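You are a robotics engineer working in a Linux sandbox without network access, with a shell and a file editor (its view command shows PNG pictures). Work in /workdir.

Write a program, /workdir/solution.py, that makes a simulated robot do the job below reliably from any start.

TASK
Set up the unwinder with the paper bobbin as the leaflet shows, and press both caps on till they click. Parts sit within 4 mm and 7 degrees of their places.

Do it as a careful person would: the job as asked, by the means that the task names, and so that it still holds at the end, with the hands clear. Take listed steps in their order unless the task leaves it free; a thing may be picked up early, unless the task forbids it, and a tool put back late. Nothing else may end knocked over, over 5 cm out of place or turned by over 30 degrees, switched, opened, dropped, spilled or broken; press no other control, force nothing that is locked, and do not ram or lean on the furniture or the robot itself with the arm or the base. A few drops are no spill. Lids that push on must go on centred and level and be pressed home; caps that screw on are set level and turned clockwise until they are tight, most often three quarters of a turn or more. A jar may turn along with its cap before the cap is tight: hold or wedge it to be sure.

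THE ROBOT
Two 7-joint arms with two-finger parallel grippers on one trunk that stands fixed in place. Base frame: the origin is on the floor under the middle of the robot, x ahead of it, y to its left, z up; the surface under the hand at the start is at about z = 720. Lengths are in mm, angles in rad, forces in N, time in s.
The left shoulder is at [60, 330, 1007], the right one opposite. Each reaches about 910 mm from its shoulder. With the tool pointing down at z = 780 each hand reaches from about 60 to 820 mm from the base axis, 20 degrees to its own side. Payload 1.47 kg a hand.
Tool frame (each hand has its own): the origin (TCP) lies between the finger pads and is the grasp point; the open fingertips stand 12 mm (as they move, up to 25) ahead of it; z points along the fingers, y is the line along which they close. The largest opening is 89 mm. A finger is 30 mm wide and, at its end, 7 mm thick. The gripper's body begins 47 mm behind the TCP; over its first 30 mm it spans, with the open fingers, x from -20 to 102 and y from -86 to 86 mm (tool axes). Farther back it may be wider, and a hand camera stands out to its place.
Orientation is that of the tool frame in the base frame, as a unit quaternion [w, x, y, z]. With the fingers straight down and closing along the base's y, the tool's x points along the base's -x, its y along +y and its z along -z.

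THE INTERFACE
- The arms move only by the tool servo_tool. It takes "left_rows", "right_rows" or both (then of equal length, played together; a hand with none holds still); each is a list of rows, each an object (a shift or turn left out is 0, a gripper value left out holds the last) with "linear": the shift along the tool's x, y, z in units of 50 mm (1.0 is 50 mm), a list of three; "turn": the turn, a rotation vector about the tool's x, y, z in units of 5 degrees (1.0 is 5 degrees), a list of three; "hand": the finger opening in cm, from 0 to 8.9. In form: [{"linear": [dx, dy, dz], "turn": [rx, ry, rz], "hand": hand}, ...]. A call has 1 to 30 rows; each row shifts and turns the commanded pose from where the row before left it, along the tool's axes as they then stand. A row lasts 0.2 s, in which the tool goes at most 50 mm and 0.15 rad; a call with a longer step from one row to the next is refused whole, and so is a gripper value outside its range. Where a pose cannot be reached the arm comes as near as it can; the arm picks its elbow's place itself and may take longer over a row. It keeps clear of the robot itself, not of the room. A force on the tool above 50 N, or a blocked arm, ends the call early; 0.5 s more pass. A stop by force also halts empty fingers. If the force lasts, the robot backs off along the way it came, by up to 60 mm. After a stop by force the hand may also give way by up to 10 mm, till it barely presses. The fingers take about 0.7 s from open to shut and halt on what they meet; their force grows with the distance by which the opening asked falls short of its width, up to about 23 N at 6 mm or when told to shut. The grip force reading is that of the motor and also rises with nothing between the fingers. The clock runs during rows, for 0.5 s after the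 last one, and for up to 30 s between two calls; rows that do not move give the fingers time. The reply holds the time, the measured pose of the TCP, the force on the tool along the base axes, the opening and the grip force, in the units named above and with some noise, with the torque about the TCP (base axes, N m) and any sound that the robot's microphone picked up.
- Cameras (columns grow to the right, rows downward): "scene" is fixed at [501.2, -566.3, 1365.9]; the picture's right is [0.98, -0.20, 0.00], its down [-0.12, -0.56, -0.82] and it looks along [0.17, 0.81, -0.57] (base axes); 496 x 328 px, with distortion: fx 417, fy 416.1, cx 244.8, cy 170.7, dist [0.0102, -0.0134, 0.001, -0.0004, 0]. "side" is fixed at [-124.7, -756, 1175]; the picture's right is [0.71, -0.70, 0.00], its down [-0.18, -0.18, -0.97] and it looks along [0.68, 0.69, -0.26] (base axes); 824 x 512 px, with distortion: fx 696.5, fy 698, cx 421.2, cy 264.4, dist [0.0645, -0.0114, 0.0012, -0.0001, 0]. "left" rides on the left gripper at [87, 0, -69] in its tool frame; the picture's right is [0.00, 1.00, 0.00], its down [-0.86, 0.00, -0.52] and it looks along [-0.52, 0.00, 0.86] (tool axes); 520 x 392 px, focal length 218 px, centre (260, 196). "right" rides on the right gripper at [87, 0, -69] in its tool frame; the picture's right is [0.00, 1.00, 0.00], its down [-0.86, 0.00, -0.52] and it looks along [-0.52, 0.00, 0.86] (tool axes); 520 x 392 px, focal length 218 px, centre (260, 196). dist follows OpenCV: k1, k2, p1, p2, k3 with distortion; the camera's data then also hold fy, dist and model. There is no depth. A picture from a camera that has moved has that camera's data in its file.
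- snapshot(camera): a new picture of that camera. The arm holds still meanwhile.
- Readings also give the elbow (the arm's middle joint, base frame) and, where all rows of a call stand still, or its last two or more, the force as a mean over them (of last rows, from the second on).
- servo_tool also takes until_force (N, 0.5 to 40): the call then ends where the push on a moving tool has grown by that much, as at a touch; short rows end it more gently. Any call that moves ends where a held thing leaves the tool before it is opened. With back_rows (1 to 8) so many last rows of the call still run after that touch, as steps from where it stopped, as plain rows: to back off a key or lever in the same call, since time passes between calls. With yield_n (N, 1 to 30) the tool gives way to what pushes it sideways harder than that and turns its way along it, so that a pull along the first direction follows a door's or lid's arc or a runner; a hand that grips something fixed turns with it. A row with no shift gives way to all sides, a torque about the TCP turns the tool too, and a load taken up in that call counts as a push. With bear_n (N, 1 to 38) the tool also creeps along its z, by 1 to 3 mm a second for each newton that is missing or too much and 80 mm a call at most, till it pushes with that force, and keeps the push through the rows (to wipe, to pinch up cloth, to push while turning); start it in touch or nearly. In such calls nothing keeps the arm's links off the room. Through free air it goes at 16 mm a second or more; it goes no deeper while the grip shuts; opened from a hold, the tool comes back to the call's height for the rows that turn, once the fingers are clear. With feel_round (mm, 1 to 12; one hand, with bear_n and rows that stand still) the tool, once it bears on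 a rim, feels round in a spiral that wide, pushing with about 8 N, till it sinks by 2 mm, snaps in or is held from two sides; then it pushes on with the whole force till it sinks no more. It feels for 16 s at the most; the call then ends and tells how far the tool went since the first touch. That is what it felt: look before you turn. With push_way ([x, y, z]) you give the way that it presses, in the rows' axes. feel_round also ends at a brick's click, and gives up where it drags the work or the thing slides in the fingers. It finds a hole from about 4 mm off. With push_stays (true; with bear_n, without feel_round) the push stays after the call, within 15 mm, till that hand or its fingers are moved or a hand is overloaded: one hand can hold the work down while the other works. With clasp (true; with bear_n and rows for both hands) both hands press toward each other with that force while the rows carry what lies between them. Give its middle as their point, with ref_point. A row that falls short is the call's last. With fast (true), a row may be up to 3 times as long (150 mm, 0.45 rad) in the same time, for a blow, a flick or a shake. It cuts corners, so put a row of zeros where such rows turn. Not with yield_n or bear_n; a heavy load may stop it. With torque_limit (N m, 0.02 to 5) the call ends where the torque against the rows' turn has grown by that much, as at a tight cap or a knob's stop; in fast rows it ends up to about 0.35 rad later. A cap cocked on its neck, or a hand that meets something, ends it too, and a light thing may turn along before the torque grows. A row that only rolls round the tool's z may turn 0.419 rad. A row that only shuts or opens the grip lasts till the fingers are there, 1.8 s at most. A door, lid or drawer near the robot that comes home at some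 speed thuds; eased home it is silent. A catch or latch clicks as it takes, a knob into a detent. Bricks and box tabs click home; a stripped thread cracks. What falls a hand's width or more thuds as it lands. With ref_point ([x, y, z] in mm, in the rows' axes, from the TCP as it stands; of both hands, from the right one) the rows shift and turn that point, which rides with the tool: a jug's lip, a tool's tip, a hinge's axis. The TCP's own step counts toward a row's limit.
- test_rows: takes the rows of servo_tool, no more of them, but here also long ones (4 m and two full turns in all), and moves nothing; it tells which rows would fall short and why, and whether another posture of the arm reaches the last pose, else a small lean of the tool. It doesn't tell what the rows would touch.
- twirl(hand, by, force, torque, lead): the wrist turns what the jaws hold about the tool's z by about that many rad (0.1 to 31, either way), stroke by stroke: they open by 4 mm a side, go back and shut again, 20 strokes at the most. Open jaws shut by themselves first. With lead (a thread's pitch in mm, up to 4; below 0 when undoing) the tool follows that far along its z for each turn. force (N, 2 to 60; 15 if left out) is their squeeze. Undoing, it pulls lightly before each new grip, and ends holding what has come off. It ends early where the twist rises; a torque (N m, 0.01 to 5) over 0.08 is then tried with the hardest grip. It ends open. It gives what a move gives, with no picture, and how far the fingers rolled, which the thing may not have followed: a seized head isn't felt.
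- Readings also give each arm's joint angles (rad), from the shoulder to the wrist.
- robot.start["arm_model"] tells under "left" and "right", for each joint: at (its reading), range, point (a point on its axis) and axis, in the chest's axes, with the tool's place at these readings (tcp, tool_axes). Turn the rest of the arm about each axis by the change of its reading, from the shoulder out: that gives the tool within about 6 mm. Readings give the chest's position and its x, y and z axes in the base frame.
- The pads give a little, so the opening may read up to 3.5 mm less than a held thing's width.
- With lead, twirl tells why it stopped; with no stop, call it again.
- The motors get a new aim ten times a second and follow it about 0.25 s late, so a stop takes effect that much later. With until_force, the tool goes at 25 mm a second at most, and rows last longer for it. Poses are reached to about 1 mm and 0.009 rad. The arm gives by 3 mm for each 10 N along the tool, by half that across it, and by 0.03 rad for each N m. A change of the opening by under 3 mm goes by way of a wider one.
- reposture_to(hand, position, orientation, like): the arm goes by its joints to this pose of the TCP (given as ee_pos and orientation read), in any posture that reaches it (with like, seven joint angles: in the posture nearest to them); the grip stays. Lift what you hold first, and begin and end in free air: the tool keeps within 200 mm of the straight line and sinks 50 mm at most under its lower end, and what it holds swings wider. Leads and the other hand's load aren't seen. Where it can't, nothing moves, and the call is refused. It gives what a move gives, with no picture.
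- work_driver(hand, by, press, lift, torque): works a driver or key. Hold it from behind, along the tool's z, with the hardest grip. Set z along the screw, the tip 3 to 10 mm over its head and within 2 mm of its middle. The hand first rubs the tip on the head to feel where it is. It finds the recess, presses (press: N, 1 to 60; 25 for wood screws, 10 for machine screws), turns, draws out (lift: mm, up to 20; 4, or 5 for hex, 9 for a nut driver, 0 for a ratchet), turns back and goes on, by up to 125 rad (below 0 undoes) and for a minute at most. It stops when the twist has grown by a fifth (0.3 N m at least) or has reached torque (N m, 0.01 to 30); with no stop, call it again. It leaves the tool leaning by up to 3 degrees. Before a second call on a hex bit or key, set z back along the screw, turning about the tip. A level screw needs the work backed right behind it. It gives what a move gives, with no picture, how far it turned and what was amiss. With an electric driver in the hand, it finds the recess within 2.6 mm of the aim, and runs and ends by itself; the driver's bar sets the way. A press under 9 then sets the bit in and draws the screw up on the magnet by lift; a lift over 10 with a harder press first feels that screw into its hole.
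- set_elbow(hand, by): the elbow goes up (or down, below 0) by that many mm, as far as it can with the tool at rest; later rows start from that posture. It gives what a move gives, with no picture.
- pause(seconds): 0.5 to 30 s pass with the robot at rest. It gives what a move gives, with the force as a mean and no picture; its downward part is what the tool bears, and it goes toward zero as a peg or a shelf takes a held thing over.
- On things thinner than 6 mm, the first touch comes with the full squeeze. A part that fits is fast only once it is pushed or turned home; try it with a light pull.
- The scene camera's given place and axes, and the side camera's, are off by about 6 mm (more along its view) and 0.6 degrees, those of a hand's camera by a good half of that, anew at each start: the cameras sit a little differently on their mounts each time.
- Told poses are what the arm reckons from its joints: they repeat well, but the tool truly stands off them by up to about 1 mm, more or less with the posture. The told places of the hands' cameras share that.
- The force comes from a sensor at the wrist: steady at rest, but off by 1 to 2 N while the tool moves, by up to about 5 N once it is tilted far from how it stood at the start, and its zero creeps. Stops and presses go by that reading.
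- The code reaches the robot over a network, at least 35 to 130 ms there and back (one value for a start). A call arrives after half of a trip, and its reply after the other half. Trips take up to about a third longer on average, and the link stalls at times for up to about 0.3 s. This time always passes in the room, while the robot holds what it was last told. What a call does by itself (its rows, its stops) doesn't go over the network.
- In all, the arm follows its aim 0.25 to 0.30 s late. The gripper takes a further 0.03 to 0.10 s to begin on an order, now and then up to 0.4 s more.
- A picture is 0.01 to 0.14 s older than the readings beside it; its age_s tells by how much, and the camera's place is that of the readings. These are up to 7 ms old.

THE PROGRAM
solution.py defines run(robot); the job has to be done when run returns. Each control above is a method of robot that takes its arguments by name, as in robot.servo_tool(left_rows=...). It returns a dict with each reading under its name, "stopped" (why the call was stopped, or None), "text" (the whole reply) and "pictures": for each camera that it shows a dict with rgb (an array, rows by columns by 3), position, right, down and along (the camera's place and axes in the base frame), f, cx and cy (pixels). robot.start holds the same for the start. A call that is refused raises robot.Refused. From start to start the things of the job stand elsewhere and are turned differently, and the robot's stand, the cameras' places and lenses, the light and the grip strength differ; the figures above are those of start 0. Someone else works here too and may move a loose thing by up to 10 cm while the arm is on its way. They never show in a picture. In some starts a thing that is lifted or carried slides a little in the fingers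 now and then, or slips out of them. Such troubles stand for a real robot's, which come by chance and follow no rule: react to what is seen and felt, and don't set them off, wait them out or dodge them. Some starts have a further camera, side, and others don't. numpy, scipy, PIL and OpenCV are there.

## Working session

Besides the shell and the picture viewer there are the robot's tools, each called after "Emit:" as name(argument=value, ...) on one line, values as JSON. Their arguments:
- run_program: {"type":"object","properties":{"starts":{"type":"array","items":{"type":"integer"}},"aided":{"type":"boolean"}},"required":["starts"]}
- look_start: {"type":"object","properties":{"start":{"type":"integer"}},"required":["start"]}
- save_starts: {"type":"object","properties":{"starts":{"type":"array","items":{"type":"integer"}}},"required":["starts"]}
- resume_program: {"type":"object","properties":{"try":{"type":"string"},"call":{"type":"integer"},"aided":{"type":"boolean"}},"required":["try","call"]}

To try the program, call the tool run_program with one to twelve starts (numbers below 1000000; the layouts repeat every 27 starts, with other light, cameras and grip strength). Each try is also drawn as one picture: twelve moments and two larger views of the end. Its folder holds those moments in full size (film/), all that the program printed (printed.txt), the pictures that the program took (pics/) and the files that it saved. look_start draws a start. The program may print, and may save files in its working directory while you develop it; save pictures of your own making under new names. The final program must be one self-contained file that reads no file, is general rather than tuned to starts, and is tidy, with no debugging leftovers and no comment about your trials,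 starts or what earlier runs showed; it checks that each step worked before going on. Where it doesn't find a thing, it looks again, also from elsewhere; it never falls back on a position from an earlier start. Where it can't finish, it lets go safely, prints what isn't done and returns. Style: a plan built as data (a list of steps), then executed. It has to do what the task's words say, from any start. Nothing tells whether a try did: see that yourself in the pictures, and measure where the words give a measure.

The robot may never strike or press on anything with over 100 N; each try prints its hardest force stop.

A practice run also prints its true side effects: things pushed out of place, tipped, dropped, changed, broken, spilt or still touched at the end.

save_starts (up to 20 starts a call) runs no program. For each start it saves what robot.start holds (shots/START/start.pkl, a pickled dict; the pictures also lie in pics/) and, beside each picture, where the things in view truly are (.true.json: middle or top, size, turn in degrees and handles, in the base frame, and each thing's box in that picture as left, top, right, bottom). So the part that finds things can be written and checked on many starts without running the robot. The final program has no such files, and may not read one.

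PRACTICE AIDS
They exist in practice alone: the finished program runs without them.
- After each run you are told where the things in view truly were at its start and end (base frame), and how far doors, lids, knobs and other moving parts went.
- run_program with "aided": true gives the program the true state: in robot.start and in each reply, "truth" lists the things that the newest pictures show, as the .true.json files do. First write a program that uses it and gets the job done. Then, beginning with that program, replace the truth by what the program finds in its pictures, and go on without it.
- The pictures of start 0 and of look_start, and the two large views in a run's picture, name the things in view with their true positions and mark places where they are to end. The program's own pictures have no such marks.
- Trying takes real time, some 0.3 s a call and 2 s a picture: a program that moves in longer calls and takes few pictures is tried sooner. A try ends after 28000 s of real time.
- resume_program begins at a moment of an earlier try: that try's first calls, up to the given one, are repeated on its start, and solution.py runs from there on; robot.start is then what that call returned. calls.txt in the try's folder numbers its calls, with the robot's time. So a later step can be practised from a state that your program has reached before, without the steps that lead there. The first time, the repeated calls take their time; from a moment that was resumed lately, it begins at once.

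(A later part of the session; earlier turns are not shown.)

Emit:
run_program(starts=[0,24,23,2,3,11,13,25], aided=true)

```text
start 0: the program ran to its end; ended at 114 s after 67 calls; force stops 1, the hardest at 60 N; side effects: none; picture: runs/014_start0/film.png
truly, at the start (base frame, mm): brake disc middle [686.0, 424.0, 752.0], turned 151.0 degrees; side flange middle [786.0, 409.0, 787.0], turned 151.0 degrees; wooden hub middle [584.0, -6.0, 746.0], turned -107.0 degrees; paper bobbin middle [712.0, 15.0, 777.0], turned -107.0 degrees; side flange middle [752.0, 347.0, 787.0], turned 151.0 degrees; guide roller middle [638.0, 451.0, 740.0], turned 151.0 degrees; axle cap middle [654.0, -75.0, 742.0], turned 93.0 degrees; pin cap middle [590.0, -87.0, 738.0], turned -36.0 degrees; bobbin cradle middle [665.0, -26.0, 730.0], turned -78.0 degrees
truly, at the end (base frame, mm): brake disc middle [705.0, 136.0, 825.0], turned -180.0 degrees; side flange middle [786.0, 409.0, 788.0], turned -37.0 degrees; wooden hub middle [584.0, -6.0, 746.0], turned -107.0 degrees; paper bobbin middle [712.0, 15.0, 777.0], turned -107.0 degrees; side flange middle [752.0, 347.0, 788.0], turned -30.0 degrees; guide roller middle [638.0, 450.0, 740.0], turned 151.0 degrees; axle cap middle [654.0, -75.0, 742.0], turned 93.0 degrees; pin cap middle [590.0, -87.0, 738.0], turned -36.0 degrees; orange packet middle [655.0, -450.0, 728.0], turned -6.0 degrees
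brake disc: the left arm was stopped in row 2 (left hand): the force on the tool passed its limit at 60 N (the readings are from after the stop); the commanded pose is now the measured one
Stopped: it slipped out of the fingers. Not put on: brake disc, side flange, wooden hub, paper bobbin, side flange, axle cap, guide roller, pin cap.

start 24: the program ran to its end; ended at 266 s after 162 calls; force stops 1, the hardest at 65 N; side effects: none; picture: runs/014_start24/film.png
truly, at the start (base frame, mm): brake disc middle [628.0, 253.0, 752.0], turned -167.0 degrees; side flange middle [713.0, 308.0, 787.0], turned -167.0 degrees; wooden hub middle [602.0, -137.0, 746.0], turned -100.0 degrees; paper bobbin middle [727.0, -100.0, 777.0], turned -100.0 degrees; side flange middle [729.0, 240.0, 787.0], turned -167.0 degrees; guide roller middle [575.0, 240.0, 740.0], turned -167.0 degrees; axle cap middle [680.0, -196.0, 742.0], turned 100.0 degrees; pin cap middle [618.0, -216.0, 738.0], turned -29.0 degrees; bobbin cradle middle [685.0, -146.0, 730.0], turned -72.0 degrees
truly, at the end (base frame, mm): brake disc middle [705.0, 37.0, 824.0], turned 0.0 degrees; side flange middle [713.0, 308.0, 788.0], turned -170.0 degrees; wooden hub middle [602.0, -137.0, 746.0], turned -100.0 degrees; paper bobbin middle [727.0, -100.0, 777.0], turned -100.0 degrees; side flange middle [729.0, 240.0, 787.0], turned -167.0 degrees; guide roller middle [575.0, 240.0, 740.0], turned -168.0 degrees; axle cap middle [680.0, -196.0, 742.0], turned 100.0 degrees; pin cap middle [618.0, -216.0, 738.0], turned -29.0 degrees; flange rack middle [672.0, 263.0, 739.0], turned -77.0 degrees
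truly, parts that move: brown mailer left inner wall turns from 90 (shut) to 0 (open) degrees: 0 at the start, 0 to 0 on the way, 0 at the end; brown mailer left wall top turns from 90 (shut) to 0 (open) degrees: 0 at the start, 0 to 0 on the way, 0 at the end; brown mailer left outer wall turns from 90 (shut) to 0 (open) degrees: -0 at the start, -0 to -0 on the way, -0 at the end; brown mailer left front ear turns from 90 (shut) to 0 (open) degrees: -0 at the start, -0 to -0 on the way, -0 at the end
brake disc: the left arm was stopped in row 3 (left hand): the force on the tool passed its limit at 65 N (the readings are from after the stop); the commanded pose is now the measured one
Stopped: the brake disc was not found. Not put on: brake disc, side flange, wooden hub, paper bobbin, side flange, axle cap, guide roller, pin cap.

start 23: the program ran to its end; ended at 149 s after 88 calls; force stops 2, the hardest at 60 N; side effects: none; picture: runs/014_start23/film.png
truly, at the start (base frame, mm): brake disc middle [661.0, 404.0, 752.0], turned -154.0 degrees; side flange middle [731.0, 477.0, 787.0], turned -154.0 degrees; wooden hub middle [586.0, -46.0, 746.0], turned -132.0 degrees; paper bobbin middle [711.0, -83.0, 777.0], turned -132.0 degrees; side flange middle [762.0, 414.0, 787.0], turned -154.0 degrees; guide roller middle [611.0, 380.0, 740.0], turned -154.0 degrees; axle cap middle [620.0, -138.0, 742.0], turned 67.0 degrees; pin cap middle [557.0, -121.0, 738.0], turned -61.0 degrees; bobbin cradle middle [651.0, -98.0, 730.0], turned -104.0 degrees; flange rack middle [701.0, 423.0, 739.0], turned -64.0 degrees
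truly, at the end (base frame, mm): brake disc middle [705.0, 186.0, 825.0], turned 180.0 degrees; side flange middle [731.0, 477.0, 787.0], turned -153.0 degrees; wooden hub middle [586.0, -46.0, 746.0], turned -132.0 degrees; paper bobbin middle [711.0, -83.0, 777.0], turned -132.0 degrees; side flange middle [762.0, 414.0, 787.0], turned -153.0 degrees; guide roller middle [611.0, 380.0, 740.0], turned -153.0 degrees; axle cap middle [620.0, -138.0, 742.0], turned 67.0 degrees; pin cap middle [557.0, -121.0, 738.0], turned -61.0 degrees; bobbin cradle middle [651.0, -98.0, 730.0], turned -104.0 degrees; flange rack middle [701.0, 423.0, 739.0], turned -64.0 degrees; leaflet middle [1042.0, 195.0, 853.0], turned -80.0 degrees; orange packet middle [655.0, -400.0, 728.0], turned -6.0 degrees
brake disc: the left arm was stopped in row 2 (left hand): the force on the tool passed its limit at 60 N (the readings are from after the stop); the commanded pose is now the measured one
Stopped: the left arm was stopped in row 2 (left hand): the force on the tool passed its limit at 50 N (the readings are from after the stop); the commanded pose is now the measured one. Not put on: brake disc, side flange, wooden hub, paper bobbin, side flange, axle cap, guide roller, pin cap.

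start 2: the program ran to its end; ended at 439 s after 248 calls; force stops 1, the hardest at 65 N; side effects: none; picture: runs/014_start2/film.png
truly, at the start (base frame, mm): brake disc middle [693.0, 383.0, 752.0], turned 152.0 degrees; side flange middle [793.0, 369.0, 787.0], turned 152.0 degrees; wooden hub middle [661.0, -64.0, 746.0], turned -113.0 degrees; paper bobbin middle [791.0, -57.0, 777.0], turned -113.0 degrees; side flange middle [760.0, 307.0, 787.0], turned 152.0 degrees; guide roller middle [644.0, 408.0, 740.0], turned 152.0 degrees; axle cap middle [724.0, -139.0, 742.0], turned 87.0 degrees; pin cap middle [659.0, -144.0, 738.0], turned -42.0 degrees
truly, at the end (base frame, mm): brake disc middle [705.0, 85.0, 825.0], turned 180.0 degrees; side flange middle [793.0, 369.0, 787.0], turned 151.0 degrees; wooden hub middle [661.0, -64.0, 746.0], turned -113.0 degrees; paper bobbin middle [791.0, -57.0, 777.0], turned -113.0 degrees; side flange middle [760.0, 307.0, 787.0], turned 151.0 degrees; guide roller middle [644.0, 408.0, 740.0], turned 152.0 degrees; axle cap middle [724.0, -139.0, 742.0], turned 87.0 degrees; pin cap middle [659.0, -144.0, 738.0], turned -42.0 degrees
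truly, parts that move: brown mailer left inner wall turns from 90 (shut) to 0 (open) degrees: 0 at the start, 0 to 0 on the way, 0 at the end; brown mailer left wall top turns from 90 (shut) to 0 (open) degrees: 0 at the start, 0 to 0 on the way, 0 at the end; brown mailer left outer wall turns from 90 (shut) to 0 (open) degrees: -0 at the start, -0 to -0 on the way, -0 at the end; brown mailer left front ear turns from 90 (shut) to 0 (open) degrees: -0 at the start, -0 to -0 on the way, -0 at the end; brown mailer left back ear turns from 90 (shut) to 0 (open) degrees: 0 at the start, 0 to 0 on the way, 0 at the end
brake disc: the left arm was stopped in row 2 (left hand): the force on the tool passed its limit at 65 N (the readings are from after the stop); the commanded pose is now the measured one
Stopped: the brake disc was not found. Not put on: brake disc, side flange, wooden hub, paper bobbin, side flange, axle cap, guide roller, pin cap.

start 3: the program ran to its end; ended at 148 s after 90 calls; force stops 1, the hardest at 65 N; side effects: none; picture: runs/014_start3/film.png
truly, at the start (base frame, mm): brake disc middle [665.0, 323.0, 752.0], turned 173.0 degrees; side flange middle [763.0, 347.0, 787.0], turned 173.0 degrees; wooden hub middle [687.0, -227.0, 746.0], turned -112.0 degrees; paper bobbin middle [816.0, -219.0, 777.0], turned -112.0 degrees; side flange middle [755.0, 278.0, 787.0], turned 173.0 degrees; guide roller middle [610.0, 330.0, 740.0], turned 173.0 degrees; axle cap middle [750.0, -302.0, 742.0], turned 87.0 degrees; pin cap middle [685.0, -308.0, 738.0], turned -41.0 degrees
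truly, at the end (base frame, mm): brake disc middle [705.0, 35.0, 825.0], turned 0.0 degrees; side flange middle [763.0, 347.0, 787.0], turned 153.0 degrees; wooden hub middle [687.0, -227.0, 746.0], turned -112.0 degrees; paper bobbin middle [816.0, -219.0, 777.0], turned -112.0 degrees; side flange middle [755.0, 278.0, 787.0], turned 153.0 degrees; guide roller middle [610.0, 330.0, 740.0], turned 151.0 degrees; axle cap middle [750.0, -302.0, 742.0], turned 87.0 degrees; pin cap middle [685.0, -308.0, 738.0], turned -41.0 degrees
brake disc: the left arm was stopped in row 2 (left hand): the force on the tool passed its limit at 65 N (the readings are from after the stop); the commanded pose is now the measured one
Stopped: the right arm did not get where it was sent. Not put on: brake disc, side flange, wooden hub, paper bobbin, side flange, axle cap, guide roller, pin cap.

start 11: the program ran to its end; ended at 108 s after 67 calls; force stops 2, the hardest at 56 N; side effects: none; picture: runs/014_start11/film.png
truly, at the start (base frame, mm): brake disc middle [684.0, 478.0, 752.0], turned 160.0 degrees; side flange middle [785.0, 478.0, 787.0], turned 160.0 degrees; wooden hub middle [617.0, -64.0, 746.0], turned -111.0 degrees; paper bobbin middle [747.0, -53.0, 777.0], turned -111.0 degrees; side flange middle [761.0, 412.0, 787.0], turned 160.0 degrees; guide roller middle [632.0, 496.0, 740.0], turned 160.0 degrees; axle cap middle [681.0, -137.0, 742.0], turned 88.0 degrees; pin cap middle [617.0, -144.0, 738.0], turned -40.0 degrees
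truly, at the end (base frame, mm): brake disc middle [705.0, 185.0, 825.0], turned 180.0 degrees; side flange middle [785.0, 478.0, 787.0], turned 160.0 degrees; wooden hub middle [617.0, -64.0, 746.0], turned -111.0 degrees; paper bobbin middle [747.0, -53.0, 777.0], turned -111.0 degrees; side flange middle [761.0, 412.0, 787.0], turned 160.0 degrees; guide roller middle [632.0, 496.0, 740.0], turned 160.0 degrees; axle cap middle [681.0, -137.0, 742.0], turned 88.0 degrees; pin cap middle [617.0, -144.0, 738.0], turned -40.0 degrees; orange packet middle [655.0, -400.0, 728.0], turned -6.0 degrees
brake disc: the left arm was stopped in row 2 (left hand): the force on the tool passed its limit at 56 N (the readings are from after the stop); the commanded pose is now the measured one
Stopped: the left arm was stopped in row 2 (left hand): the force on the tool passed its limit at 50 N (the readings are from after the stop); the commanded pose is now the measured one. Not put on: brake disc, side flange, wooden hub, paper bobbin, side flange, axle cap, guide roller, pin cap.

start 13: the program ran to its end; ended at 151 s after 92 calls; force stops 1, the hardest at 66 N; side effects: none; picture: runs/014_start13/film.png
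truly, at the start (base frame, mm): brake disc middle [657.0, 276.0, 752.0], turned -175.0 degrees; side flange middle [749.0, 319.0, 787.0], turned -175.0 degrees; wooden hub middle [646.0, -143.0, 746.0], turned -131.0 degrees; paper bobbin middle [772.0, -176.0, 777.0], turned -131.0 degrees; side flange middle [755.0, 250.0, 787.0], turned -175.0 degrees; guide roller middle [603.0, 271.0, 740.0], turned -175.0 degrees; axle cap middle [682.0, -234.0, 742.0], turned 69.0 degrees; pin cap middle [619.0, -219.0, 738.0], turned -59.0 degrees; bobbin cradle middle [712.0, -193.0, 730.0], turned -102.0 degrees
truly, at the end (base frame, mm): brake disc middle [705.0, 85.0, 825.0], turned 0.0 degrees; side flange middle [749.0, 319.0, 787.0], turned -174.0 degrees; wooden hub middle [646.0, -143.0, 746.0], turned -131.0 degrees; paper bobbin middle [772.0, -176.0, 777.0], turned -131.0 degrees; side flange middle [755.0, 250.0, 787.0], turned -174.0 degrees; guide roller middle [603.0, 271.0, 740.0], turned -174.0 degrees; axle cap middle [682.0, -234.0, 742.0], turned 69.0 degrees; pin cap middle [619.0, -219.0, 738.0], turned -59.0 degrees
brake disc: the left arm was stopped in row 2 (left hand): the force on the tool passed its limit at 66 N (the readings are from after the stop); the commanded pose is now the measured one
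Stopped: the right arm did not get where it was sent. Not put on: brake disc, side flange, wooden hub, paper bobbin, side flange, axle cap, guide roller, pin cap.

start 25: the program ran to its end; ended at 378 s after 229 calls; force stops 1, the hardest at 50 N; side effects: none; picture: runs/014_start25/film.png
truly, at the start (base frame, mm): brake disc middle [694.0, 485.0, 752.0], turned 149.0 degrees; side flange middle [794.0, 466.0, 787.0], turned 149.0 degrees; wooden hub middle [695.0, 49.0, 746.0], turned -137.0 degrees; paper bobbin middle [817.0, 3.0, 777.0], turned -137.0 degrees; side flange middle [758.0, 406.0, 787.0], turned 149.0 degrees; guide roller middle [647.0, 513.0, 740.0], turned 149.0 degrees; axle cap middle [722.0, -45.0, 742.0], turned 63.0 degrees; pin cap middle [660.0, -24.0, 738.0], turned -66.0 degrees; bobbin cradle middle [755.0, -8.0, 730.0], turned -108.0 degrees
truly, at the end (base frame, mm): brake disc middle [705.0, 187.0, 825.0], turned 0.0 degrees; side flange middle [794.0, 466.0, 788.0], turned 151.0 degrees; wooden hub middle [695.0, 49.0, 746.0], turned -137.0 degrees; paper bobbin middle [817.0, 3.0, 777.0], turned -137.0 degrees; side flange middle [758.0, 406.0, 788.0], turned -47.0 degrees; guide roller middle [647.0, 513.0, 740.0], turned 156.0 degrees; axle cap middle [722.0, -45.0, 742.0], turned 63.0 degrees; pin cap middle [660.0, -24.0, 738.0], turned -66.0 degrees; orange packet middle [655.0, -400.0, 728.0], turned -6.0 degrees
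truly, parts that move: brown mailer left inner wall turns from 90 (shut) to 0 (open) degrees: 0 at the start, 0 to 0 on the way, 0 at the end; brown mailer left wall top turns from 90 (shut) to 0 (open) degrees: 0 at the start, 0 to 0 on the way, 0 at the end; brown mailer left outer wall turns from 90 (shut) to 0 (open) degrees: -0 at the start, -0 to -0 on the way, -0 at the end; brown mailer left front ear turns from 90 (shut) to 0 (open) degrees: -0 at the start, -0 to -0 on the way, -0 at the end; brown mailer left back ear turns from 90 (shut) to 0 (open) degrees: 0 at the start, 0 to 0 on the way, 0 at the end
brake disc: the left arm was stopped in row 6 (left hand): the force on the tool passed its limit at 50 N (the readings are from after the stop); the commanded pose is now the measured one
Stopped: the brake disc was not found. Not put on: brake disc, side flange, wooden hub, paper bobbin, side flange, axle cap, guide roller, pin cap.
```

```bash
cd /workdir; dev/lg 014_start0 | head -40; dev/lg 014_start0 78 115; grep -n "Step(DISC" src_012/*.py; grep -n "def by_faces" -A8 src_012/*.py; grep -n "def let_go" -A14 src_012/*.py
```

```text
  21.5 stand left [705.2 156.8 720.3   0.1] [ 0.3 -1.3  3.5] 0.95
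  38.5 stand right [705.3 157.2 720.9   0.1] [-0.7 -4.9 -5.5] 0.94
  45.8   cand wooden hub (([584.9,  -2.1, 745.8,  16.1]), 0.54) (([659.2, -79.7, 745.7,  11.7]), 0.23)
  45.8   cand paper bobbin (([713.3,  16.3, 777.9,  11.4]), 0.72) (([690.9, -73.8, 777.9,  11.5]), 0.14)
  45.8   cand axle cap (([654.9, -73.4, 742.8,   9.3]), 0.79) (([489.1, 110.8, 742.8, -12.2]), 0.41)
  45.8   cand pin cap (([590.4, -85.4, 738.3,   6.9]), 0.8) (([671.5,  45.5, 738.3,  15.3]), 0.2)
  54.1   cand brake disc (([685.8, 424.3, 751.7, -28.3]), 0.73) (([483.6, 319.8, 751.7, -24.2]), 0.15)
  54.1   cand side flange (([752.1, 347.9, 787.7, -28.6]), 0.73) (([785.6, 409.2, 787.7, -28.7]), 0.69)
  54.1   cand guide roller (([637.5, 450.8, 739.9, -28.7]), 0.89) (([650.4, 474.6, 739.9, -28.2]), 0.25)
  61.0 hover brake disc left [-11.9 -22.  -28.3] 25 [685.7 424.2 751.7 -28.9  -0. ] [-0.1 -0.  -0. ] [-0.3  0.  -0.5] 0.62 true [ 0.5 -0.1  0.1]
  69.4 gripped 9.2 9 [ 0.8 -0.6 -0.4]
  73.0 in hand [0.2 0.3 1.4] [-0.4 -0.   0.3] 0.79 true [-0.9 -0.2  0.1]
  73.0 route 96.52 67.39
  82.5 in hand [-2.1  0.3 -1.2] [-0.3  0.   0.3] 0.86 true [-2.8  0.3 -1.8]
  87.1 enter [0. 0. 0.] 5 8.54 [-0.3 -0.3 -0.3]
  92.9 slide brake disc 6 -0.93 [-1.9 -1.3 -2.9]
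  97.4 seated brake disc [ -0.3 -16.4   0. ] [ 0.1 -0.  -0. ] 0.67
 106.1 not arrived [-7.7  3.6  6.2] [ 0.5 -0.1 -0.1]
 107.0    . l [691.4 102.9 841.9] F [-3.2  2.9 -1.4] w 31.2 stopped in row 2 (left hand): the force on the tool passed its limit at 60 N (the readings are from after the stop); the commanded pose is n
 107.0 TROUBLE the left arm was stopped in row 2 (left hand): the force on the tool passed its limit at 60 N (the readings are from after the stop); the commanded pose is now the measured one
 108.2    . l [695.4 100.9 899. ] F [ 0.3  0.6 -1.2] w 19.6 stopped in row 3 (left hand): the held thing left the tool; the commanded pose is now the measured one 
 108.2 GIVE UP it slipped out of the fingers
  79.7    . l [690.7  61.6 871.9] F [-0.1  0.  -0.2] w 8.8  
  81.2    . l [690.9  61.3 856.9] F [-0.3  0.2 -0.1] w 8.8  
  82.5    . l [690.9  61.2 856.9] F [-0.1  0.2 -0.2] w 8.8  
  82.5    view 15
  82.5 in hand [-2.1  0.3 -1.2] [-0.3  0.   0.3] 0.86 true [-2.8  0.3 -1.8]
  84.4    . l [692.4  62.1 859.3] F [-0.2 -0.1 -0.4] w 8.8  
  87.1    . l [692.2  75.9 858.8] F [-0.3 -0.3 -0.3] w 8.8  
  87.1 enter [0. 0. 0.] 5 8.54 [-0.3 -0.3 -0.3]
  92.9    . l [692.1 135.3 858.9] F [-1.9 -1.3 -2.9] w 8.8  
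  92.9 slide brake disc 6 -0.93 [-1.9 -1.3 -2.9]
  94.0    . l [692.5 135.7 859.8] F [-0.2  0.1  0.1] w 14.8  
  95.2    . l [692.4 135.6 859.6] F [ 0.  -0.1  0. ] w 14.8  
  97.4    . l [666.4 135.7 913.5] F [ 0.  -0.1 -0.2] w 14.8  
  97.4    view 16
  97.4 seated brake disc [ -0.3 -16.4   0. ] [ 0.1 -0.  -0. ] 0.67
  99.5    . l [667.2 136.2 981.1] F [ 0.  -0.1  0. ] w 14.8  
 101.8    . l [698.7  98.3 979.5] F [ 0.  -0.1 -0.2] w 14.8  
 103.5    . l [698.2  98.8 909.8] F [-0.1 -0.1  0.2] w 18.8  
 106.1    . l [690.8 101.5 846.1] F [-27.3   9.6  16.6] w 25.9  
 106.1 not arrived [-7.7  3.6  6.2] [ 0.5 -0.1 -0.1]
 107.0    . l [691.4 102.9 841.9] F [-3.2  2.9 -1.4] w 31.2 row 2 (left hand): the force on the tool passed its limit at 60 N (the readings are from after the stop); the 
 107.0 TROUBLE the left arm was row 2 (left hand): the force on the tool passed its limit at 60 N (the readings are from after the stop); the commanded pose is now the me
 108.2    . l [695.4 100.9 899. ] F [ 0.3  0.6 -1.2] w 19.6 row 3 (left hand): the held thing left the tool; the commanded pose is now the measured one 
 108.2 GIVE UP it slipped out of the fingers
 109.9    . l [694.8  99.5 980.8] F [-0.1 -0.2 -0.2] w 19.6  
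 112.3    . l [ 399.7  407.5 1059.7] F [0.1 0.  0. ] w 19.6  
 114.1    . l [ 400.   407.4 1059.8] F [ 0.   0.  -0.1] w 88.8  
src_012/e_plan.py:53:    Step(DISC, AXLE, 0.0, FaceGrip(15.5), "left"),
src_012/f_job.py:248:    def let_go(self, way):
src_012/f_job.py-249-        way.arm.grip(way.width + 6)
src_012/f_job.py-250-        self.held = None
src_012/f_job.py-251-        way.arm.retreat(60)
src_012/f_job.py-252-
src_012/f_job.py-253-    def push_home(self, step, arm, roll, face):
src_012/f_job.py-254-        """Pushes a part that hangs on its shaft to the seat, with a finger on either side of the bore."""
src_012/f_job.py-255-        def tool(y):
src_012/f_job.py-256-            return arm.stand @ step.place(y) @ turn(y=-roll) @ finger_corner(-step.part.length / 2, -2, 20, 44)
src_012/f_job.py-257-
src_012/f_job.py-258-        start = tool(face - 10)
src_012/f_job.py-259-        self.travel(arm, shift(z=60) @ start, 44)
src_012/f_job.py-260-        arm.move(start, step=15)
src_012/f_job.py-261-        arm.feel(tool(step.seat + 10), 8, 2)
src_012/f_job.py-262-        note('push', (inverse(tool(step.seat)) @ arm.pose)[:3, 3])  #dbg
```

```bash
cd /workdir; for s in 3 23 11; do echo == $s; W=230 dev/lg 014_start$s | sed -n '/TROUBLE/,$p' | head -30; done; echo; dev/lg 014_start3 108 150; dev/lg 014_start23 125 150
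```

```text
== 3
 104.1 TROUBLE the left arm was stopped in row 2 (left hand): the force on the tool passed its limit at 65 N (the readings are from after the stop); the commanded pose is now the measured one
 109.8   cand brake disc (([716.6,  38.3, 747.9,  -0.3,  -0. ]), 0.31) (([500.1,  72.8, 747.8,  89.3,  26.2]), 0.15) (([499.5, -22.8, 747.6,  89.6,  27. ]), 0.13)
 141.8 refused it found no way there; nothing moved
 143.7 not arrived [-10.2 -11.9   0.3] [-4.7 -5.5 -4.7]
 144.6 not arrived [-10.2 -12.4   0.2] [-4.6 -5.7 -4.9]
 144.6 GIVE UP the right arm did not get where it was sent
== 23
 146.9 TROUBLE the left arm was stopped in row 2 (left hand): the force on the tool passed its limit at 60 N (the readings are from after the stop); the commanded pose is now the measured one
 147.8    . l [691.8 151.2 849.3] F [-0.5  0.   3.7] w 21.1 stopped in row 2 (left hand): the force on the tool passed its limit at 50 N (the readings are from after the stop); the commanded pose is now the measured one 
 147.8 GIVE UP the left arm was stopped in row 2 (left hand): the force on the tool passed its limit at 50 N (the readings are from after the stop); the commanded pose is now the measured one
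 148.9    . l [694.  152.5 874.9] F [-0.6  0.7  3.2] w 18.8 stopped in row 3 (left hand): the held thing left the tool; the commanded pose is now the measured one 
== 11
 101.5 TROUBLE the left arm was stopped in row 2 (left hand): the force on the tool passed its limit at 56 N (the readings are from after the stop); the commanded pose is now the measured one
 102.4    . l [691.  150.8 850.6] F [-3.2  1.2  5. ] w 20.1 stopped in row 2 (left hand): the force on the tool passed its limit at 50 N (the readings are from after the stop); the commanded pose is now the measured one 
 102.4 GIVE UP the left arm was stopped in row 2 (left hand): the force on the tool passed its limit at 50 N (the readings are from after the stop); the commanded pose is now the measured one

 108.6    . l [600.8  26.9 979.8] F [ 0.4  0.  -0.7] w 27.6  
 109.8    . l [601.   26.4 977.7] F [ 0.4  0.  -0.1] w 88.8  
 109.8    view 17
 109.8   cand brake disc (([716.6,  38.3, 747.9,  -0.3,  -0. ]), 0.31) (([500.1,  72.8, 747.8,  89.3,  26.2]), 0.15) (([499.5, -22.8, 747.6,  89.6,  27. ]), 0.13)
 114.6    . l [ 400.3  306.5 1060.2] F [-0.2 -0.1 -0.9] w 88.8  
 115.8    . l [ 400.3  306.3 1060.3] F [ 0.1  0.1 -0.4] w 88.8  
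 118.0    . r [678.6 -29.3 980.1] F [ 0.5 -1.4 -0.1] w 88.8  
 119.8    . r [678.6 -29.4 845.9] F [ 0.6 -1.3  0.1] w 88.8  
 119.8    view 18
 121.8    . r [678.7 -30.  980.5] F [ 0.6 -0.9 -0.2] w 88.8  
 124.1    . r [462.3  72.9 980.3] F [ 0.1  0.  -0.4] w 88.8  
 126.0    . r [461.3  72.9 866.9] F [-0.1 -0.1  0. ] w 88.8  
 126.0    view 19
 127.9    . r [462.1  73.3 980. ] F [ 0.2  0.1 -0.7] w 88.8  
 129.8    . r [441.6 -11.8 980.9] F [ 0.5 -0.9 -0.1] w 88.8  
 132.3    . r [462.4   4.4 844.9] F [ 0.8 -1.  -0.2] w 88.8  
 132.3    view 20
 134.7    . r [441.9 -11.9 980.1] F [ 0.7 -1.1 -0.3] w 88.8  
 137.6    . r [406.4  73.3 980.2] F [ 0.9 -0.9 -0.1] w 88.8  
 139.7    . r [406.9  72.6 830.4] F [ 0.9 -0.9  0.1] w 88.8  
 139.7    view 21
 141.8    . r [406.   73.2 980.2] F [ 0.9 -1.   0.2] w 88.8  
 141.8 refused it found no way there; nothing moved
 143.7    . r [451.9 129.2 980.3] F [0.2 0.1 0.2] w 88.8  
 143.7 not arrived [-10.2 -11.9   0.3] [-4.7 -5.5 -4.7]
 144.6    . r [451.9 128.7 980.2] F [ 0.2 -0.2  0.1] w 88.8  
 144.6 not arrived [-10.2 -12.4   0.2] [-4.6 -5.7 -4.9]
 144.6 GIVE UP the right arm did not get where it was sent
 146.8    . r [ 399.4 -330.2 1060. ] F [ 0.1  0.  -0.4] w 88.8  
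 148.0    . r [ 399.9 -329.9 1060. ] F [ 0.1  0.3 -0.2] w 88.8  
 126.9    . l [691.6 126.3 855.9] F [-1.3  0.3 -1.2] w 8.9  
 126.9 enter [0. 0. 0.] 5 8.5 [-1.3  0.3 -1.2]
 132.8    . l [691.7 186.3 855.7] F [-1.   0.8 -0.7] w 8.9  
 132.8 slide brake disc 6 -0.3 [-1.   0.8 -0.7]
 134.2    . l [691.7 186.2 855.7] F [-1.   0.3 -0.7] w 14.9  
 135.4    . l [691.7 186.2 855.7] F [-1.   0.5 -0.8] w 14.9  
 137.4    . l [666.2 186.9 909.9] F [-1.   0.1 -0.8] w 14.9  
 137.4    view 21
 137.4 seated brake disc [ -0.1 -15.6  -0.1] [ 0.9  0.  -0.1] 0.67
 139.5    . l [666.1 186.5 980.1] F [-1.1  0.2 -0.3] w 14.9  
 141.7    . l [698.9 148.4 979.9] F [-0.6  0.2 -1. ] w 14.9  
 143.3    . l [698.6 148.7 909.3] F [-0.4  0.3 -0.9] w 18.8  
 145.9    . l [691.1 151.6 845.6] F [-29.5   8.3  16.6] w 26.1  
 145.9 not arrived [-7.8  2.9  6.3] [ 0.5  0.2 -0.2]
 146.9    . l [691.6 153.2 841.9] F [-1.4  2.  -1.9] w 30.4 row 2 (left hand): the force on the tool passed its limit at 60 N (the readings are from after the stop); the 
 146.9 TROUBLE the left arm was row 2 (left hand): the force on the tool passed its limit at 60 N (the readings are from after the stop); the commanded pose is now the me
 147.8    . l [691.8 151.2 849.3] F [-0.5  0.   3.7] w 21.1 row 2 (left hand): the force on the tool passed its limit at 50 N (the readings are from after the stop); the 
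 147.8 GIVE UP the left arm was row 2 (left hand): the force on the tool passed its limit at 50 N (the readings are from after the stop); the commanded pose is now the me
 148.9    . l [694.  152.5 874.9] F [-0.6  0.7  3.2] w 18.8 row 3 (left hand): the held thing left the tool; the commanded pose is now the measured one 
```

```bash
cd /workdir; for s in 24 25 2; do echo == $s; W=230 dev/lg 014_start$s | sed -n '/TROUBLE/,$p' | head -40; done
```

```text
== 24
 101.3 TROUBLE the left arm was stopped in row 3 (left hand): the force on the tool passed its limit at 65 N (the readings are from after the stop); the commanded pose is now the measured one
 106.9   cand brake disc (([498.6, -21.5, 747.6,  89. ,  27.9]), 0.12) (([610.8,  61.9, 747.9, -90. ,   0. ]), 0.0) (([720.8,  74.4, 747.9, -81. ,   0. ]), 0.0)
 115.7   cand brake disc (([ 495.1, -159.3,  747.9,  102.8,   34.3]), 0.13) (([ 500.4, -123.3,  747.6,   90.3,   24.4]), 0.1) (([ 679.7, -207.4,  747.4, -117.9,   24.8]), 0.08)
 122.0   cand brake disc (([715.8, 161.9, 742.8, -90. ,  50. ]), 0.0) (([605.8,  74.4, 747.9, -81. ,   0. ]), 0.0) (([755.8, 186.9, 747.9, -72. ,   0. ]), 0.0)
 133.8   cand brake disc (([492. , 179.5, 747.9,  74.8,   0. ]), 0.2) (([493.1, 254.3, 747.8, 110.8,  32.6]), 0.19) (([500.9, 215.1, 747.3,  90. ,  23.1]), 0.13)
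 147.0 refused it found no way there; nothing moved
 159.0 examine brake disc 4 [489.9 211.  743.9 -91.3   0. ] 0.06 true [169.  219.1  80.1] 90 
 184.5 examine brake disc 4 [463.3 229.1 751.7  54.4   0. ] 0.1 true [ -15.6 -308.4   72.3] 90 
 196.4   cand brake disc (([ 679.4, -210.3,  747.7,  103.8,   20.3]), 0.19) (([ 500.9, -338.4,  747.5,   90.2,   23.3]), 0.18) (([ 498.8, -309.8,  747.4,   93.9,   27.2]), 0.12)
 218.9 examine brake disc 4 [ 490.5 -298.   743.9   90.     0. ] 0.12 true [ 335.1 -214.2   80.1] 90 
 229.8   cand brake disc (([ 925.8,   54.3,  747.6, -105.8,   16.7]), 0.31) (([500.2, 280.8, 747.4,  84.1,  32.5]), 0.16)
 253.1 examine brake disc 4 [464.1 247.5 746.2  56.5   3.5] 0.08 true [ -42.1 -311.8   96.9] 90 
 261.6   cand brake disc (([500.9, 334.7, 747.2,  89.9,  23.1]), 0.13) (([820.2, 536. , 747.6,  -1.7,  15.6]), 0.1) (([789.5, 536.4, 747.6,   1.5,  17.7]), 0.09)
 261.6 GIVE UP the brake disc was not found
== 25
  99.3 TROUBLE the left arm was stopped in row 6 (left hand): the force on the tool passed its limit at 50 N (the readings are from after the stop); the commanded pose is now the measured one
 104.5   cand brake disc (([716.9, 190.9, 747.9,   0.3,  -0. ]), 0.29) (([501.4, 107.6, 747.4,  89.8,  23.1]), 0.17) (([493.2, 151. , 747.9, 104.8,   0. ]), 0.15)
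 141.9 examine brake disc 4 [491.4  85.6 755.8 -89.8  -1. ] 0.05 true [-99.9 212.7  74.1] 90 
 149.7   cand brake disc (([495.9, -58.5, 747.7, 101.8,  32.6]), 0.23) (([500.3,  17.7, 747.4,  89. ,  22.5]), 0.14) (([500.5,  -9.1, 747.4,  90.3,  23.3]), 0.12)
 173.4 examine brake disc 4 [471.2 -26.7 747.7   1.   25.5] 0.05 true [236.4 222.6 -29.2] 90 
 183.4   cand brake disc (([671.2, 232.4, 742.8,  -0. ,  50. ]), 0.11) (([696.2, 232.4, 742.8,  -9. ,  50. ]), 0.08) (([606.3, 222.3, 747.9, -81. ,   0. ]), 0.0)
 195.0   cand brake disc (([501.4, 339.7, 747.2,  90.3,  21.9]), 0.19) (([492. , 364.3, 748. , 134.7,  24.1]), 0.18) (([500.8, 501.9, 747.3,  89.7,  24.1]), 0.16)
 218.1 examine brake disc 4 [471.9 305.  741.4   1.7  18.3] 0.11 true [225.5 -92.  126.3] 90 
 243.4 examine brake disc 4 [490.4 360.5 742.4  89.5  -1.7] 0.1 true [-172.  -218.4   75.4] 90 
 270.0 examine brake disc 4 [490.8 469.5 740.7  90.5   1.5] 0.09 true [-283.  -209.6   93.6] 90 
 281.5   cand brake disc (([716.8, -60. , 748.4,  77.2,  22.2]), 0.21) (([ 496.1, -184.9,  747.9,   95.9,   35. ]), 0.13) (([ 491.8, -146.9,  747.9,   94.9,    0. ]), 0.11)
 289.4   cand brake disc (([501.4, 388. , 747.7,  83.7,  30.5]), 0.24) (([501.3, 362.6, 747.8,  86.2,  34. ]), 0.22) (([493.8, 426.2, 747.9, -81.8,  -0. ]), 0.18)
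 312.6 examine brake disc 4 [471.9 347.7 742.6  -0.3  25.5] 0.09 true [ 236.2 -108.7  139. ] 90 
 338.2 examine brake disc 4 [490.4 461.5 741.1 -89.7   0.3] 0.07 true [275.8 213.4  82.8] 90 
 346.5   cand brake disc (([495.7, 467.1, 747.6, 137.2,  28.1]), 0.16) (([492.8, 599.2, 747.9,  87.3,   0. ]), 0.16) (([839.9, 688.4, 746.3, -11. ,  21.4]), 0.13)
 358.0 examine brake disc 2 [490.9 441.4 742.2  89.8   0. ] 0.09 true [-253.7 -215.    82.8] 90 
 370.6 examine brake disc 2 [482.2 631.3 743.2  83.7 -22. ] 0.02 true [-416.8 -281.5  -27.4] 90 
 370.6 GIVE UP the brake disc was not found
== 2
 108.8 TROUBLE the left arm was stopped in row 2 (left hand): the force on the tool passed its limit at 65 N (the readings are from after the stop); the commanded pose is now the measured one
 110.7 not arrived [-0.1 -2.3  5.9] [-0.4 -0.2  0.7]
 116.0   cand brake disc (([716.5,  87.5, 747.9,  -4.1,  -0. ]), 0.27) (([498.7,  34.2, 747.7,  87.5,  29.6]), 0.19) (([726.4, 129.9, 742.8, -90. ,  50. ]), 0.0)
 153.4 examine brake disc 4 [490.7  17.2 743.9 -89.6  -0. ] 0.05 true [-66.3 214.7  81.1] 90 
 161.8   cand brake disc (([ 497.1, -126.9,  747.9,   99.4,   32.4]), 0.22) (([498. , -56.4, 747.9,  92.5,  30.9]), 0.22) (([ 501.8, -165.3,  747.4,   90. ,   24.5]), 0.13)
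 187.0 examine brake disc 4 [ 490.7 -121.1  751.7  -89.1   -0. ] 0.06 true [-202.7  217.6   73.3] 90 
 215.5 examine brake disc 4 [471.6 -38.4 751.7   0.3  -0. ] 0.06 true [234.  122.2  73.3] 90 
 225.0   cand brake disc (([666.4, 132.3, 742.8,  -0. ,  50. ]), 0.12) (([696.4, 132.4, 742.8,  -9. ,  50. ]), 0.07) (([604. , 124.6, 747.9,  90. ,   0. ]), 0.0)
 237.7   cand brake disc (([493.9, 246.8, 747.9,  91.1,   0. ]), 0.26) (([493.8, 308.7, 747.9,  90.9,   0. ]), 0.14) (([495.4, 281.1, 747.9, 108.1,  32. ]), 0.13)
 262.5 examine brake disc 4 [490.9 273.  743.9 -90.    0. ] 0.09 true [187.9 214.2  81.1] 90 
 274.0   cand brake disc (([ 496.4, -263.8,  747.9,   92.5,   34.5]), 0.2) (([ 719.8, -155.3,  748.9, -114.2,   33.5]), 0.19) (([ 500.2, -304.2,  747.1,   90.8,   25.1]), 0.16)
 298.5 examine brake disc 4 [ 471.5 -227.1  743.9   -2.4    0. ] 0.09 true [220.  321.8  81.1] 90 
 326.0 examine brake disc 4 [ 481.6 -263.   747.2  -91.1   24.3] 0.06 true [-337.4  229.3 -103.2] 90 
 337.7   cand brake disc (([495.1, 319.9, 746.8, 113.5,  23.6]), 0.28) (([496.4, 278.7, 747.9,  76.5,   0. ]), 0.22) (([503.5, 357.7, 747. ,  90.4,  26.5]), 0.22)
 359.9 refused it found no way there; nothing moved
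 366.1 examine brake disc 4 [490.7 280.5 741.8 -90.2  -0.2] 0.09 true [195.4 214.6  82.6] 90 
 394.8 examine brake disc 4 [491.  295.9 743.9 -89.2   0. ] 0.12 true [213.7 211.1  81.1] 90 
 417.7 refused it found no way there; nothing moved
 423.9 examine brake disc 4 [469.  324.2 743.9  59.4   4.4] 0.09 true [ -85.8 -317.9  105.4] 90 
 433.2   cand brake disc (([493.6, 403.9, 747.9, -82.7,   0. ]), 0.15) (([869.7, 588.5, 747.1,   1.7,  18.8]), 0.14) (([779.9, 589.4, 747.2, -15. ,  25.6]), 0.11)
 433.2 GIVE UP the brake disc was not found
```

```bash
cd /workdir; for d in runs/011* runs/012*; do echo "== $d"; grep -E "TROUBLE|GIVE UP|left the tool" $d/log.txt | sed 's/ j \[[^]]*\]//' | cut -c1-170; done; grep -h "in hand" runs/01[124]*/log.txt | sed 's/.*true//' | tr -d '[]' | awk '{d=sqrt($1*$1+$2*$2+$3*$3); if(d>2.5) printf "%.1f ",d} END{print NR}'
```

```text
== runs/011_start14
== runs/011_start2
 187.4    . r [771.1 -58.6 993.8] F [0.2 0.  1.7] w 0.0 stopped in row 8 (right hand): the held thing left the tool; the commanded pose is now the measured one 
== runs/011_start25
== runs/011_start4
== runs/012_start0
 254.6    . r [ 621.8 -193.5 1010.7] F [ 0.5 -0.4 -0.4] w 0.0 stopped in row 13 (right hand): the held thing left the tool; the commanded pose is now the measured one hea
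 254.6 TROUBLE it slipped out of the fingers
 376.2 TROUBLE it was not where it had been seen
 482.4 TROUBLE it was not where it had been seen
 594.8 TROUBLE it was not where it had been seen
 712.7 TROUBLE it was not where it had been seen
== runs/012_start11
 265.0    . l [754.1 488.9 870.2] F [ 0.1 -0.5 -1.3] w 0.0 stopped in row 1 (left hand): the held thing left the tool; the commanded pose is now the measured one 
 265.0 TROUBLE it slipped out of the fingers
 464.3 TROUBLE it does not click
== runs/012_start13
 265.1    . l [717.5 317.9 956.3] F [ 1.  -1.2  1.1] w 0.0 stopped in row 7 (left hand): the held thing left the tool; the commanded pose is now the measured one 
 265.1 TROUBLE it slipped out of the fingers
== runs/012_start17
== runs/012_start2
  84.3    . l [689.   10.7 889.1] F [ 0.1 -0.8  0.7] w 0.0 stopped in row 22 (left hand): the held thing left the tool; the commanded pose is now the measured one heard: 
  84.3 TROUBLE it slipped out of the fingers
 178.3 TROUBLE it was not where it had been seen
 351.8    . l [739.7 318.1 931. ] F [-0.6 -0.7  1.2] w 0.0 stopped in row 8 (left hand): the held thing left the tool; the commanded pose is now the measured one 
 351.8 TROUBLE it slipped out of the fingers
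 701.1 TROUBLE it does not click
== runs/012_start21
== runs/012_start23
== runs/012_start24
  79.1    . l [688.1 -41.3 893.3] F [-0.6  1.8 -1.4] w 0.0 stopped in row 18 (left hand): the held thing left the tool; the commanded pose is now the measured one heard: 
  79.1 TROUBLE it slipped out of the fingers
== runs/012_start3
 341.5 TROUBLE the right arm was stopped in row 5 (right hand): the arm was blocked (hand on something outside); the commanded pose is now the measured one
== runs/012_start5
== runs/012_start7
 173.0    . r [630.2 -83.3 869.9] F [-0.2 -0.4 -0.6] w 0.0 stopped in row 8 (right hand): the held thing left the tool; the commanded pose is now the measured one 
 173.0 TROUBLE it slipped out of the fingers
== runs/012_start8
2.9 3.0 2.8 3.0 2.5 7.2 3.4 4.8 6.1 3.0 3.2 5.4 3.6 5.0 5.8 4.8 3.4 12.3 4.5 3.4 4.4 4.2 3.1 3.1 3.1 3.2 3.5 3.3 5.6 3.3 218
```

```bash
cd /workdir; dev/lg 011_start2 168 190 | cut -c1-140; echo; dev/lg 012_start0 236 256 | cut -c1-140; echo; dev/lg 012_start7 160 174 | cut -c1-140; for d in runs/011* runs/012* runs/013* runs/014*; do awk -v d=$(basename $d) '/hover/{p=$3" "$4} /in hand/{s=$0; sub(/.*true/,"",s); gsub(/[][]/,"",s); split(s,a," "); m=sqrt(a[1]^2+a[2]^2+a[3]^2); if(m>2.9) printf "%s %s %s [%s]\n",d,$1,p,s}' $d/log.txt; done
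```

```text
 168.1    . r [673.1  63.1 895.5] F [0.5 0.2 0.4] w 41.2  
 168.1    view 23
 170.0    . r [673.   62.7 980.6] F [0.7 0.3 0.3] w 41.2  
 173.0    . r [744.9 -58.5 979.9] F [0.6 0.2 0.6] w 41.2  
 174.7    . r [743.9 -58.8 881.6] F [0.5 0.4 0.5] w 64.5  
 174.7    view 24
 174.7 hover paper bobbin right 25 25 [790.4 -57.  777.    5.8] [-2.8 -1.7  0.   1.8] 0.31 true [ 0.6 -0.1 -0. ]
 176.4    . r [752.3 -60.8 859.4] F [0.8 0.2 0.8] w 64.5  
 180.3    . r [771.5 -59.  818.1] F [0.6 0.4 0.7] w 64.5  
 181.6    . r [771.4 -59.  818.2] F [0.6 0.3 0.6] w 64.5  
 183.4    . r [771.4 -59.  818.1] F [0.4 0.3 0.6] w 44.0  
 183.4 gripped 44.0 44 [-0.1  0.1  0.1]
 185.1    . r [771.1 -59.2 838.3] F [ 0.7  0.1 -1.6] w 44.0  
 187.4    . r [771.1 -58.6 993.8] F [0.2 0.  1.7] w 0.0 row 8 (right hand): the held thing left the tool; the commanded pose is now the meas

 237.2    . r [ 631.9 -238.4  980.5] F [ 0.5 -0.2 -0.3] w 63.6  
 238.8    . r [ 632.2 -238.1  893.8] F [ 0.4 -0.4 -0.2] w 63.6  
 238.8    view 32
 240.6    . r [ 604.1 -193.9  882.7] F [ 0.3 -0.1 -0.3] w 63.6  
 240.6    view 33
 240.6   free [ 633.9 -193.3  771.     0.4] 0.86
 240.6 hover paper bobbin right 15 25 [ 633.7 -193.2  770.4    0.5] [-0.1  0.   0.   0.1] 0.85 true [-0.7 -0.8 -0.4]
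 242.5    . r [ 610.1 -193.5  858.8] F [ 0.2 -0.2 -0.2] w 63.6  
 246.6    . r [ 621.9 -193.7  815.2] F [ 0.5 -0.2 -0.3] w 63.6  
 247.8    . r [ 621.8 -193.7  815.3] F [ 0.4 -0.3 -0.2] w 63.6  
 249.6    . r [ 621.7 -193.4  815.4] F [ 0.5 -0.4 -0.5] w 43.9  
 251.3    . r [ 621.3 -193.   830.6] F [ 0.4 -0.3 -2.5] w 43.9  
 254.6    . r [ 621.8 -193.5 1010.7] F [ 0.5 -0.4 -0.4] w 0.0 row 13 (right hand): the held thing left the tool; the commanded pose is now t
 254.6 TROUBLE it slipped out of the fingers
 255.7    . r [ 621.8 -193.5 1010.8] F [ 0.5 -0.3 -0.3] w 30.0  

 160.6    . r [629.7 -83.  833. ] F [-0.3  0.   0.6] w 48.0  
 160.6    view 23
 160.6   free [630.5 -80.8 745.2 -13.1] 0.54
 160.6 hover wooden hub right 0 25 [630.4 -81.3 745.7 -13.2] [ 0.4  0.1 -0.   0.1] 0.53 true [-0.5  0.2  0.3]
 162.4    . r [629.8 -82.8 808.1] F [ 0.  -0.2  0.4] w 48.0  
 166.3    . r [630.3 -82.7 763.1] F [-0.2 -0.3  0.4] w 48.0  
 167.5    . r [630.4 -82.7 763.3] F [-0.2 -0.3  0.3] w 48.0  
 169.2    . r [630.4 -82.7 763.2] F [-0.3 -0.3  0.3] w 35.3  
 170.8    . r [629.7 -82.8 777.6] F [0.1 0.4 0.3] w 35.3  
 173.0    . r [630.2 -83.3 869.9] F [-0.2 -0.4 -0.6] w 0.0 row 8 (right hand): the held thing left the tool; the commanded pose is now the m
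 173.0 TROUBLE it slipped out of the fingers
011_start14 188.2 paper bobbin [ -2.9 -0.   0.8]
011_start25 187.7 paper bobbin [ -1.7  1.9  1.6]
012_start0 203.2 wooden hub [  0.  -0.2 -7.2]
012_start11 171.7 wooden hub [ -0.3  0.   3.4]
012_start11 344.5 axle cap [ -0.3 -4.1  2.4]
012_start11 447.6 pin cap [ -0.5 -4.8  3.7]
012_start13 343.5 axle cap [  0.2 -2.9  0.6]
012_start13 437.4 pin cap [ -0.2 -2.5  2. ]
012_start17 115.2 side flange [ -3.9  1.4 -3.4]
012_start17 161.9 wooden hub [ -0.7  0.9 -3.4]
012_start17 314.5 axle cap [ -0.1 -4.5  2.2]
012_start17 410.1 pin cap [ -0.3 -5.1  2.8]
012_start2 477.8 paper bobbin [ -3.6  0.6 -3.1]
012_start2 585.9 axle cap [ -0.3 -2.9  1.7]
012_start21 218.8 paper bobbin [ -7.9 -1.1 -9.3]
012_start21 277.3 side flange [ -3.5 -0.2 -2.9]
012_start21 318.9 axle cap [ -0.3 -3.3  0.9]
012_start3 316.3 axle cap [  0.3 -3.4  2.7]
012_start5 326.6 axle cap [ -1.  -3.6  1.9]
012_start7 84.9 brake disc [ -1.9  0.1 -2.5]
012_start7 123.7 side flange [ -2.  -0.1 -2.4]
012_start7 464.5 pin cap [ -0.2 -2.9  1.2]
012_start8 315.5 axle cap [ -0.  -2.4  2.1]
012_start8 409.6 pin cap [ -0.7 -2.9  1.8]
014_start0 82.5 brake disc [ -2.8  0.3 -1.8]
014_start13 81.6 brake disc [ -2.7 -1.2 -4.7]
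014_start2 83.9 brake disc [ -2.6 -0.2 -2. ]
```

```bash
cd /workdir; cat dev/drops.py | head -30; python3 dev/drops.py 2>&1 | cut -c1-150 | head -70; cat dev/drop.py | head -50
```

```text
import glob,pickle,re,sys,numpy as np,json
np.set_printoptions(precision=0,suppress=True)
rows=[]
for d in sorted(glob.glob('/workdir/runs/%s*'%sys.argv[1])):
    L=open(d+'/log.txt').read().splitlines()
    sy=float([l for l in L if 'stand left' in l][0].split('[')[1].split()[1])
    for i,l in enumerate(L):
        if 'DROP' in l:
            name=' '.join(l.split()[2:4]); n,N=l.split()[4:6]; p=np.array(list(map(float,re.search(r'\[(.*?)\]',l).group(1).split())))
            best=None
            for f in sorted(glob.glob(d+'/v*.pkl'))[-3:]:
                t=pickle.load(open(f,'rb'))['truth']; t=t['things'] if isinstance(t,dict) else t
                c=[x for x in t if x['name']==name]
                if name=='side flange': c=sorted(c,key=lambda x:x['centre'][1])
                if c and (best is None or c[0]['centre'][1]<best['centre'][1]): best=c[0]
            o=np.array([705,sy,720])
            rows.append((name,d[-2:],f'{n}/{N}',p-o,l.split()[-1],(np.array(best['centre'])-o,best['tilt']) if best else None))
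for r in sorted(rows,key=lambda r:r[0]): print(*r)
Traceback (most recent call last):
  File "/workdir/dev/drops.py", line 4, in <module>
    for d in sorted(glob.glob('/workdir/runs/%s*'%sys.argv[1])):
                                                  ~~~~~~~~^^^
IndexError: list index out of range


# ---- drop experiment
import random
def run(robot):
    job = Job(robot)
    rng = random.Random(int(abs(job.left.pose[0, 3] * 1000)))
    job.find_stand()
    for side in ("right", "left"):
        job.survey(LOOKOUTS[side], [step.part for step in PLAN if step.side == side])
    for k in (0, 1, 3, 2, 6, 5, 7):
        step = PLAN[k]
        try:
            if not any(p is step.part for p, _ in job.bench.loose): continue
            way = job.pick(step, lambda place: job.bench.way(job.arms, step, place, [p for _, p in job.bench.loose]))
            arm = way.arm
            goal = job.on_shaft(step, way, step.shaft.tip - BEFORE_TIP)
            up, over = job.bench.route(arm, step.part, job.held, arm.aim, goal)
            path = arm.line([up, over, goal], 25)
            n = rng.randrange(len(path))
            poses = [arm.aim] + path[:n + 3]
            rows = [{"linear": ((inverse(a) @ b)[:3, 3] / 50).tolist(), "turn": (turn_between(a, b) / 5).tolist()} for a, b in zip(poses, poses[1:])][:30]
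            rows[min(n, 29)]['hand'] = (way.width + 14) / 10
            note('DROP', step.part.name, n, len(path), (poses[min(n + 1, len(poses) - 1)] @ job.held)[:3, 3], 'lift', up[2, 3] - arm.aim[2, 3])
            arm.read(robot.servo_tool(**{f"{arm.side}_rows": rows})); arm.aim = arm.pose
        except (Trouble, AttributeError) as t:
            note('TROUBLE', t)
        job.held = None
        job.busy.rest()
        job.busy.retreat(40)
        job.busy.look()
    for y in (-270, -30, 240):
        job.look_down(y)
    job.park(job.busy)
```

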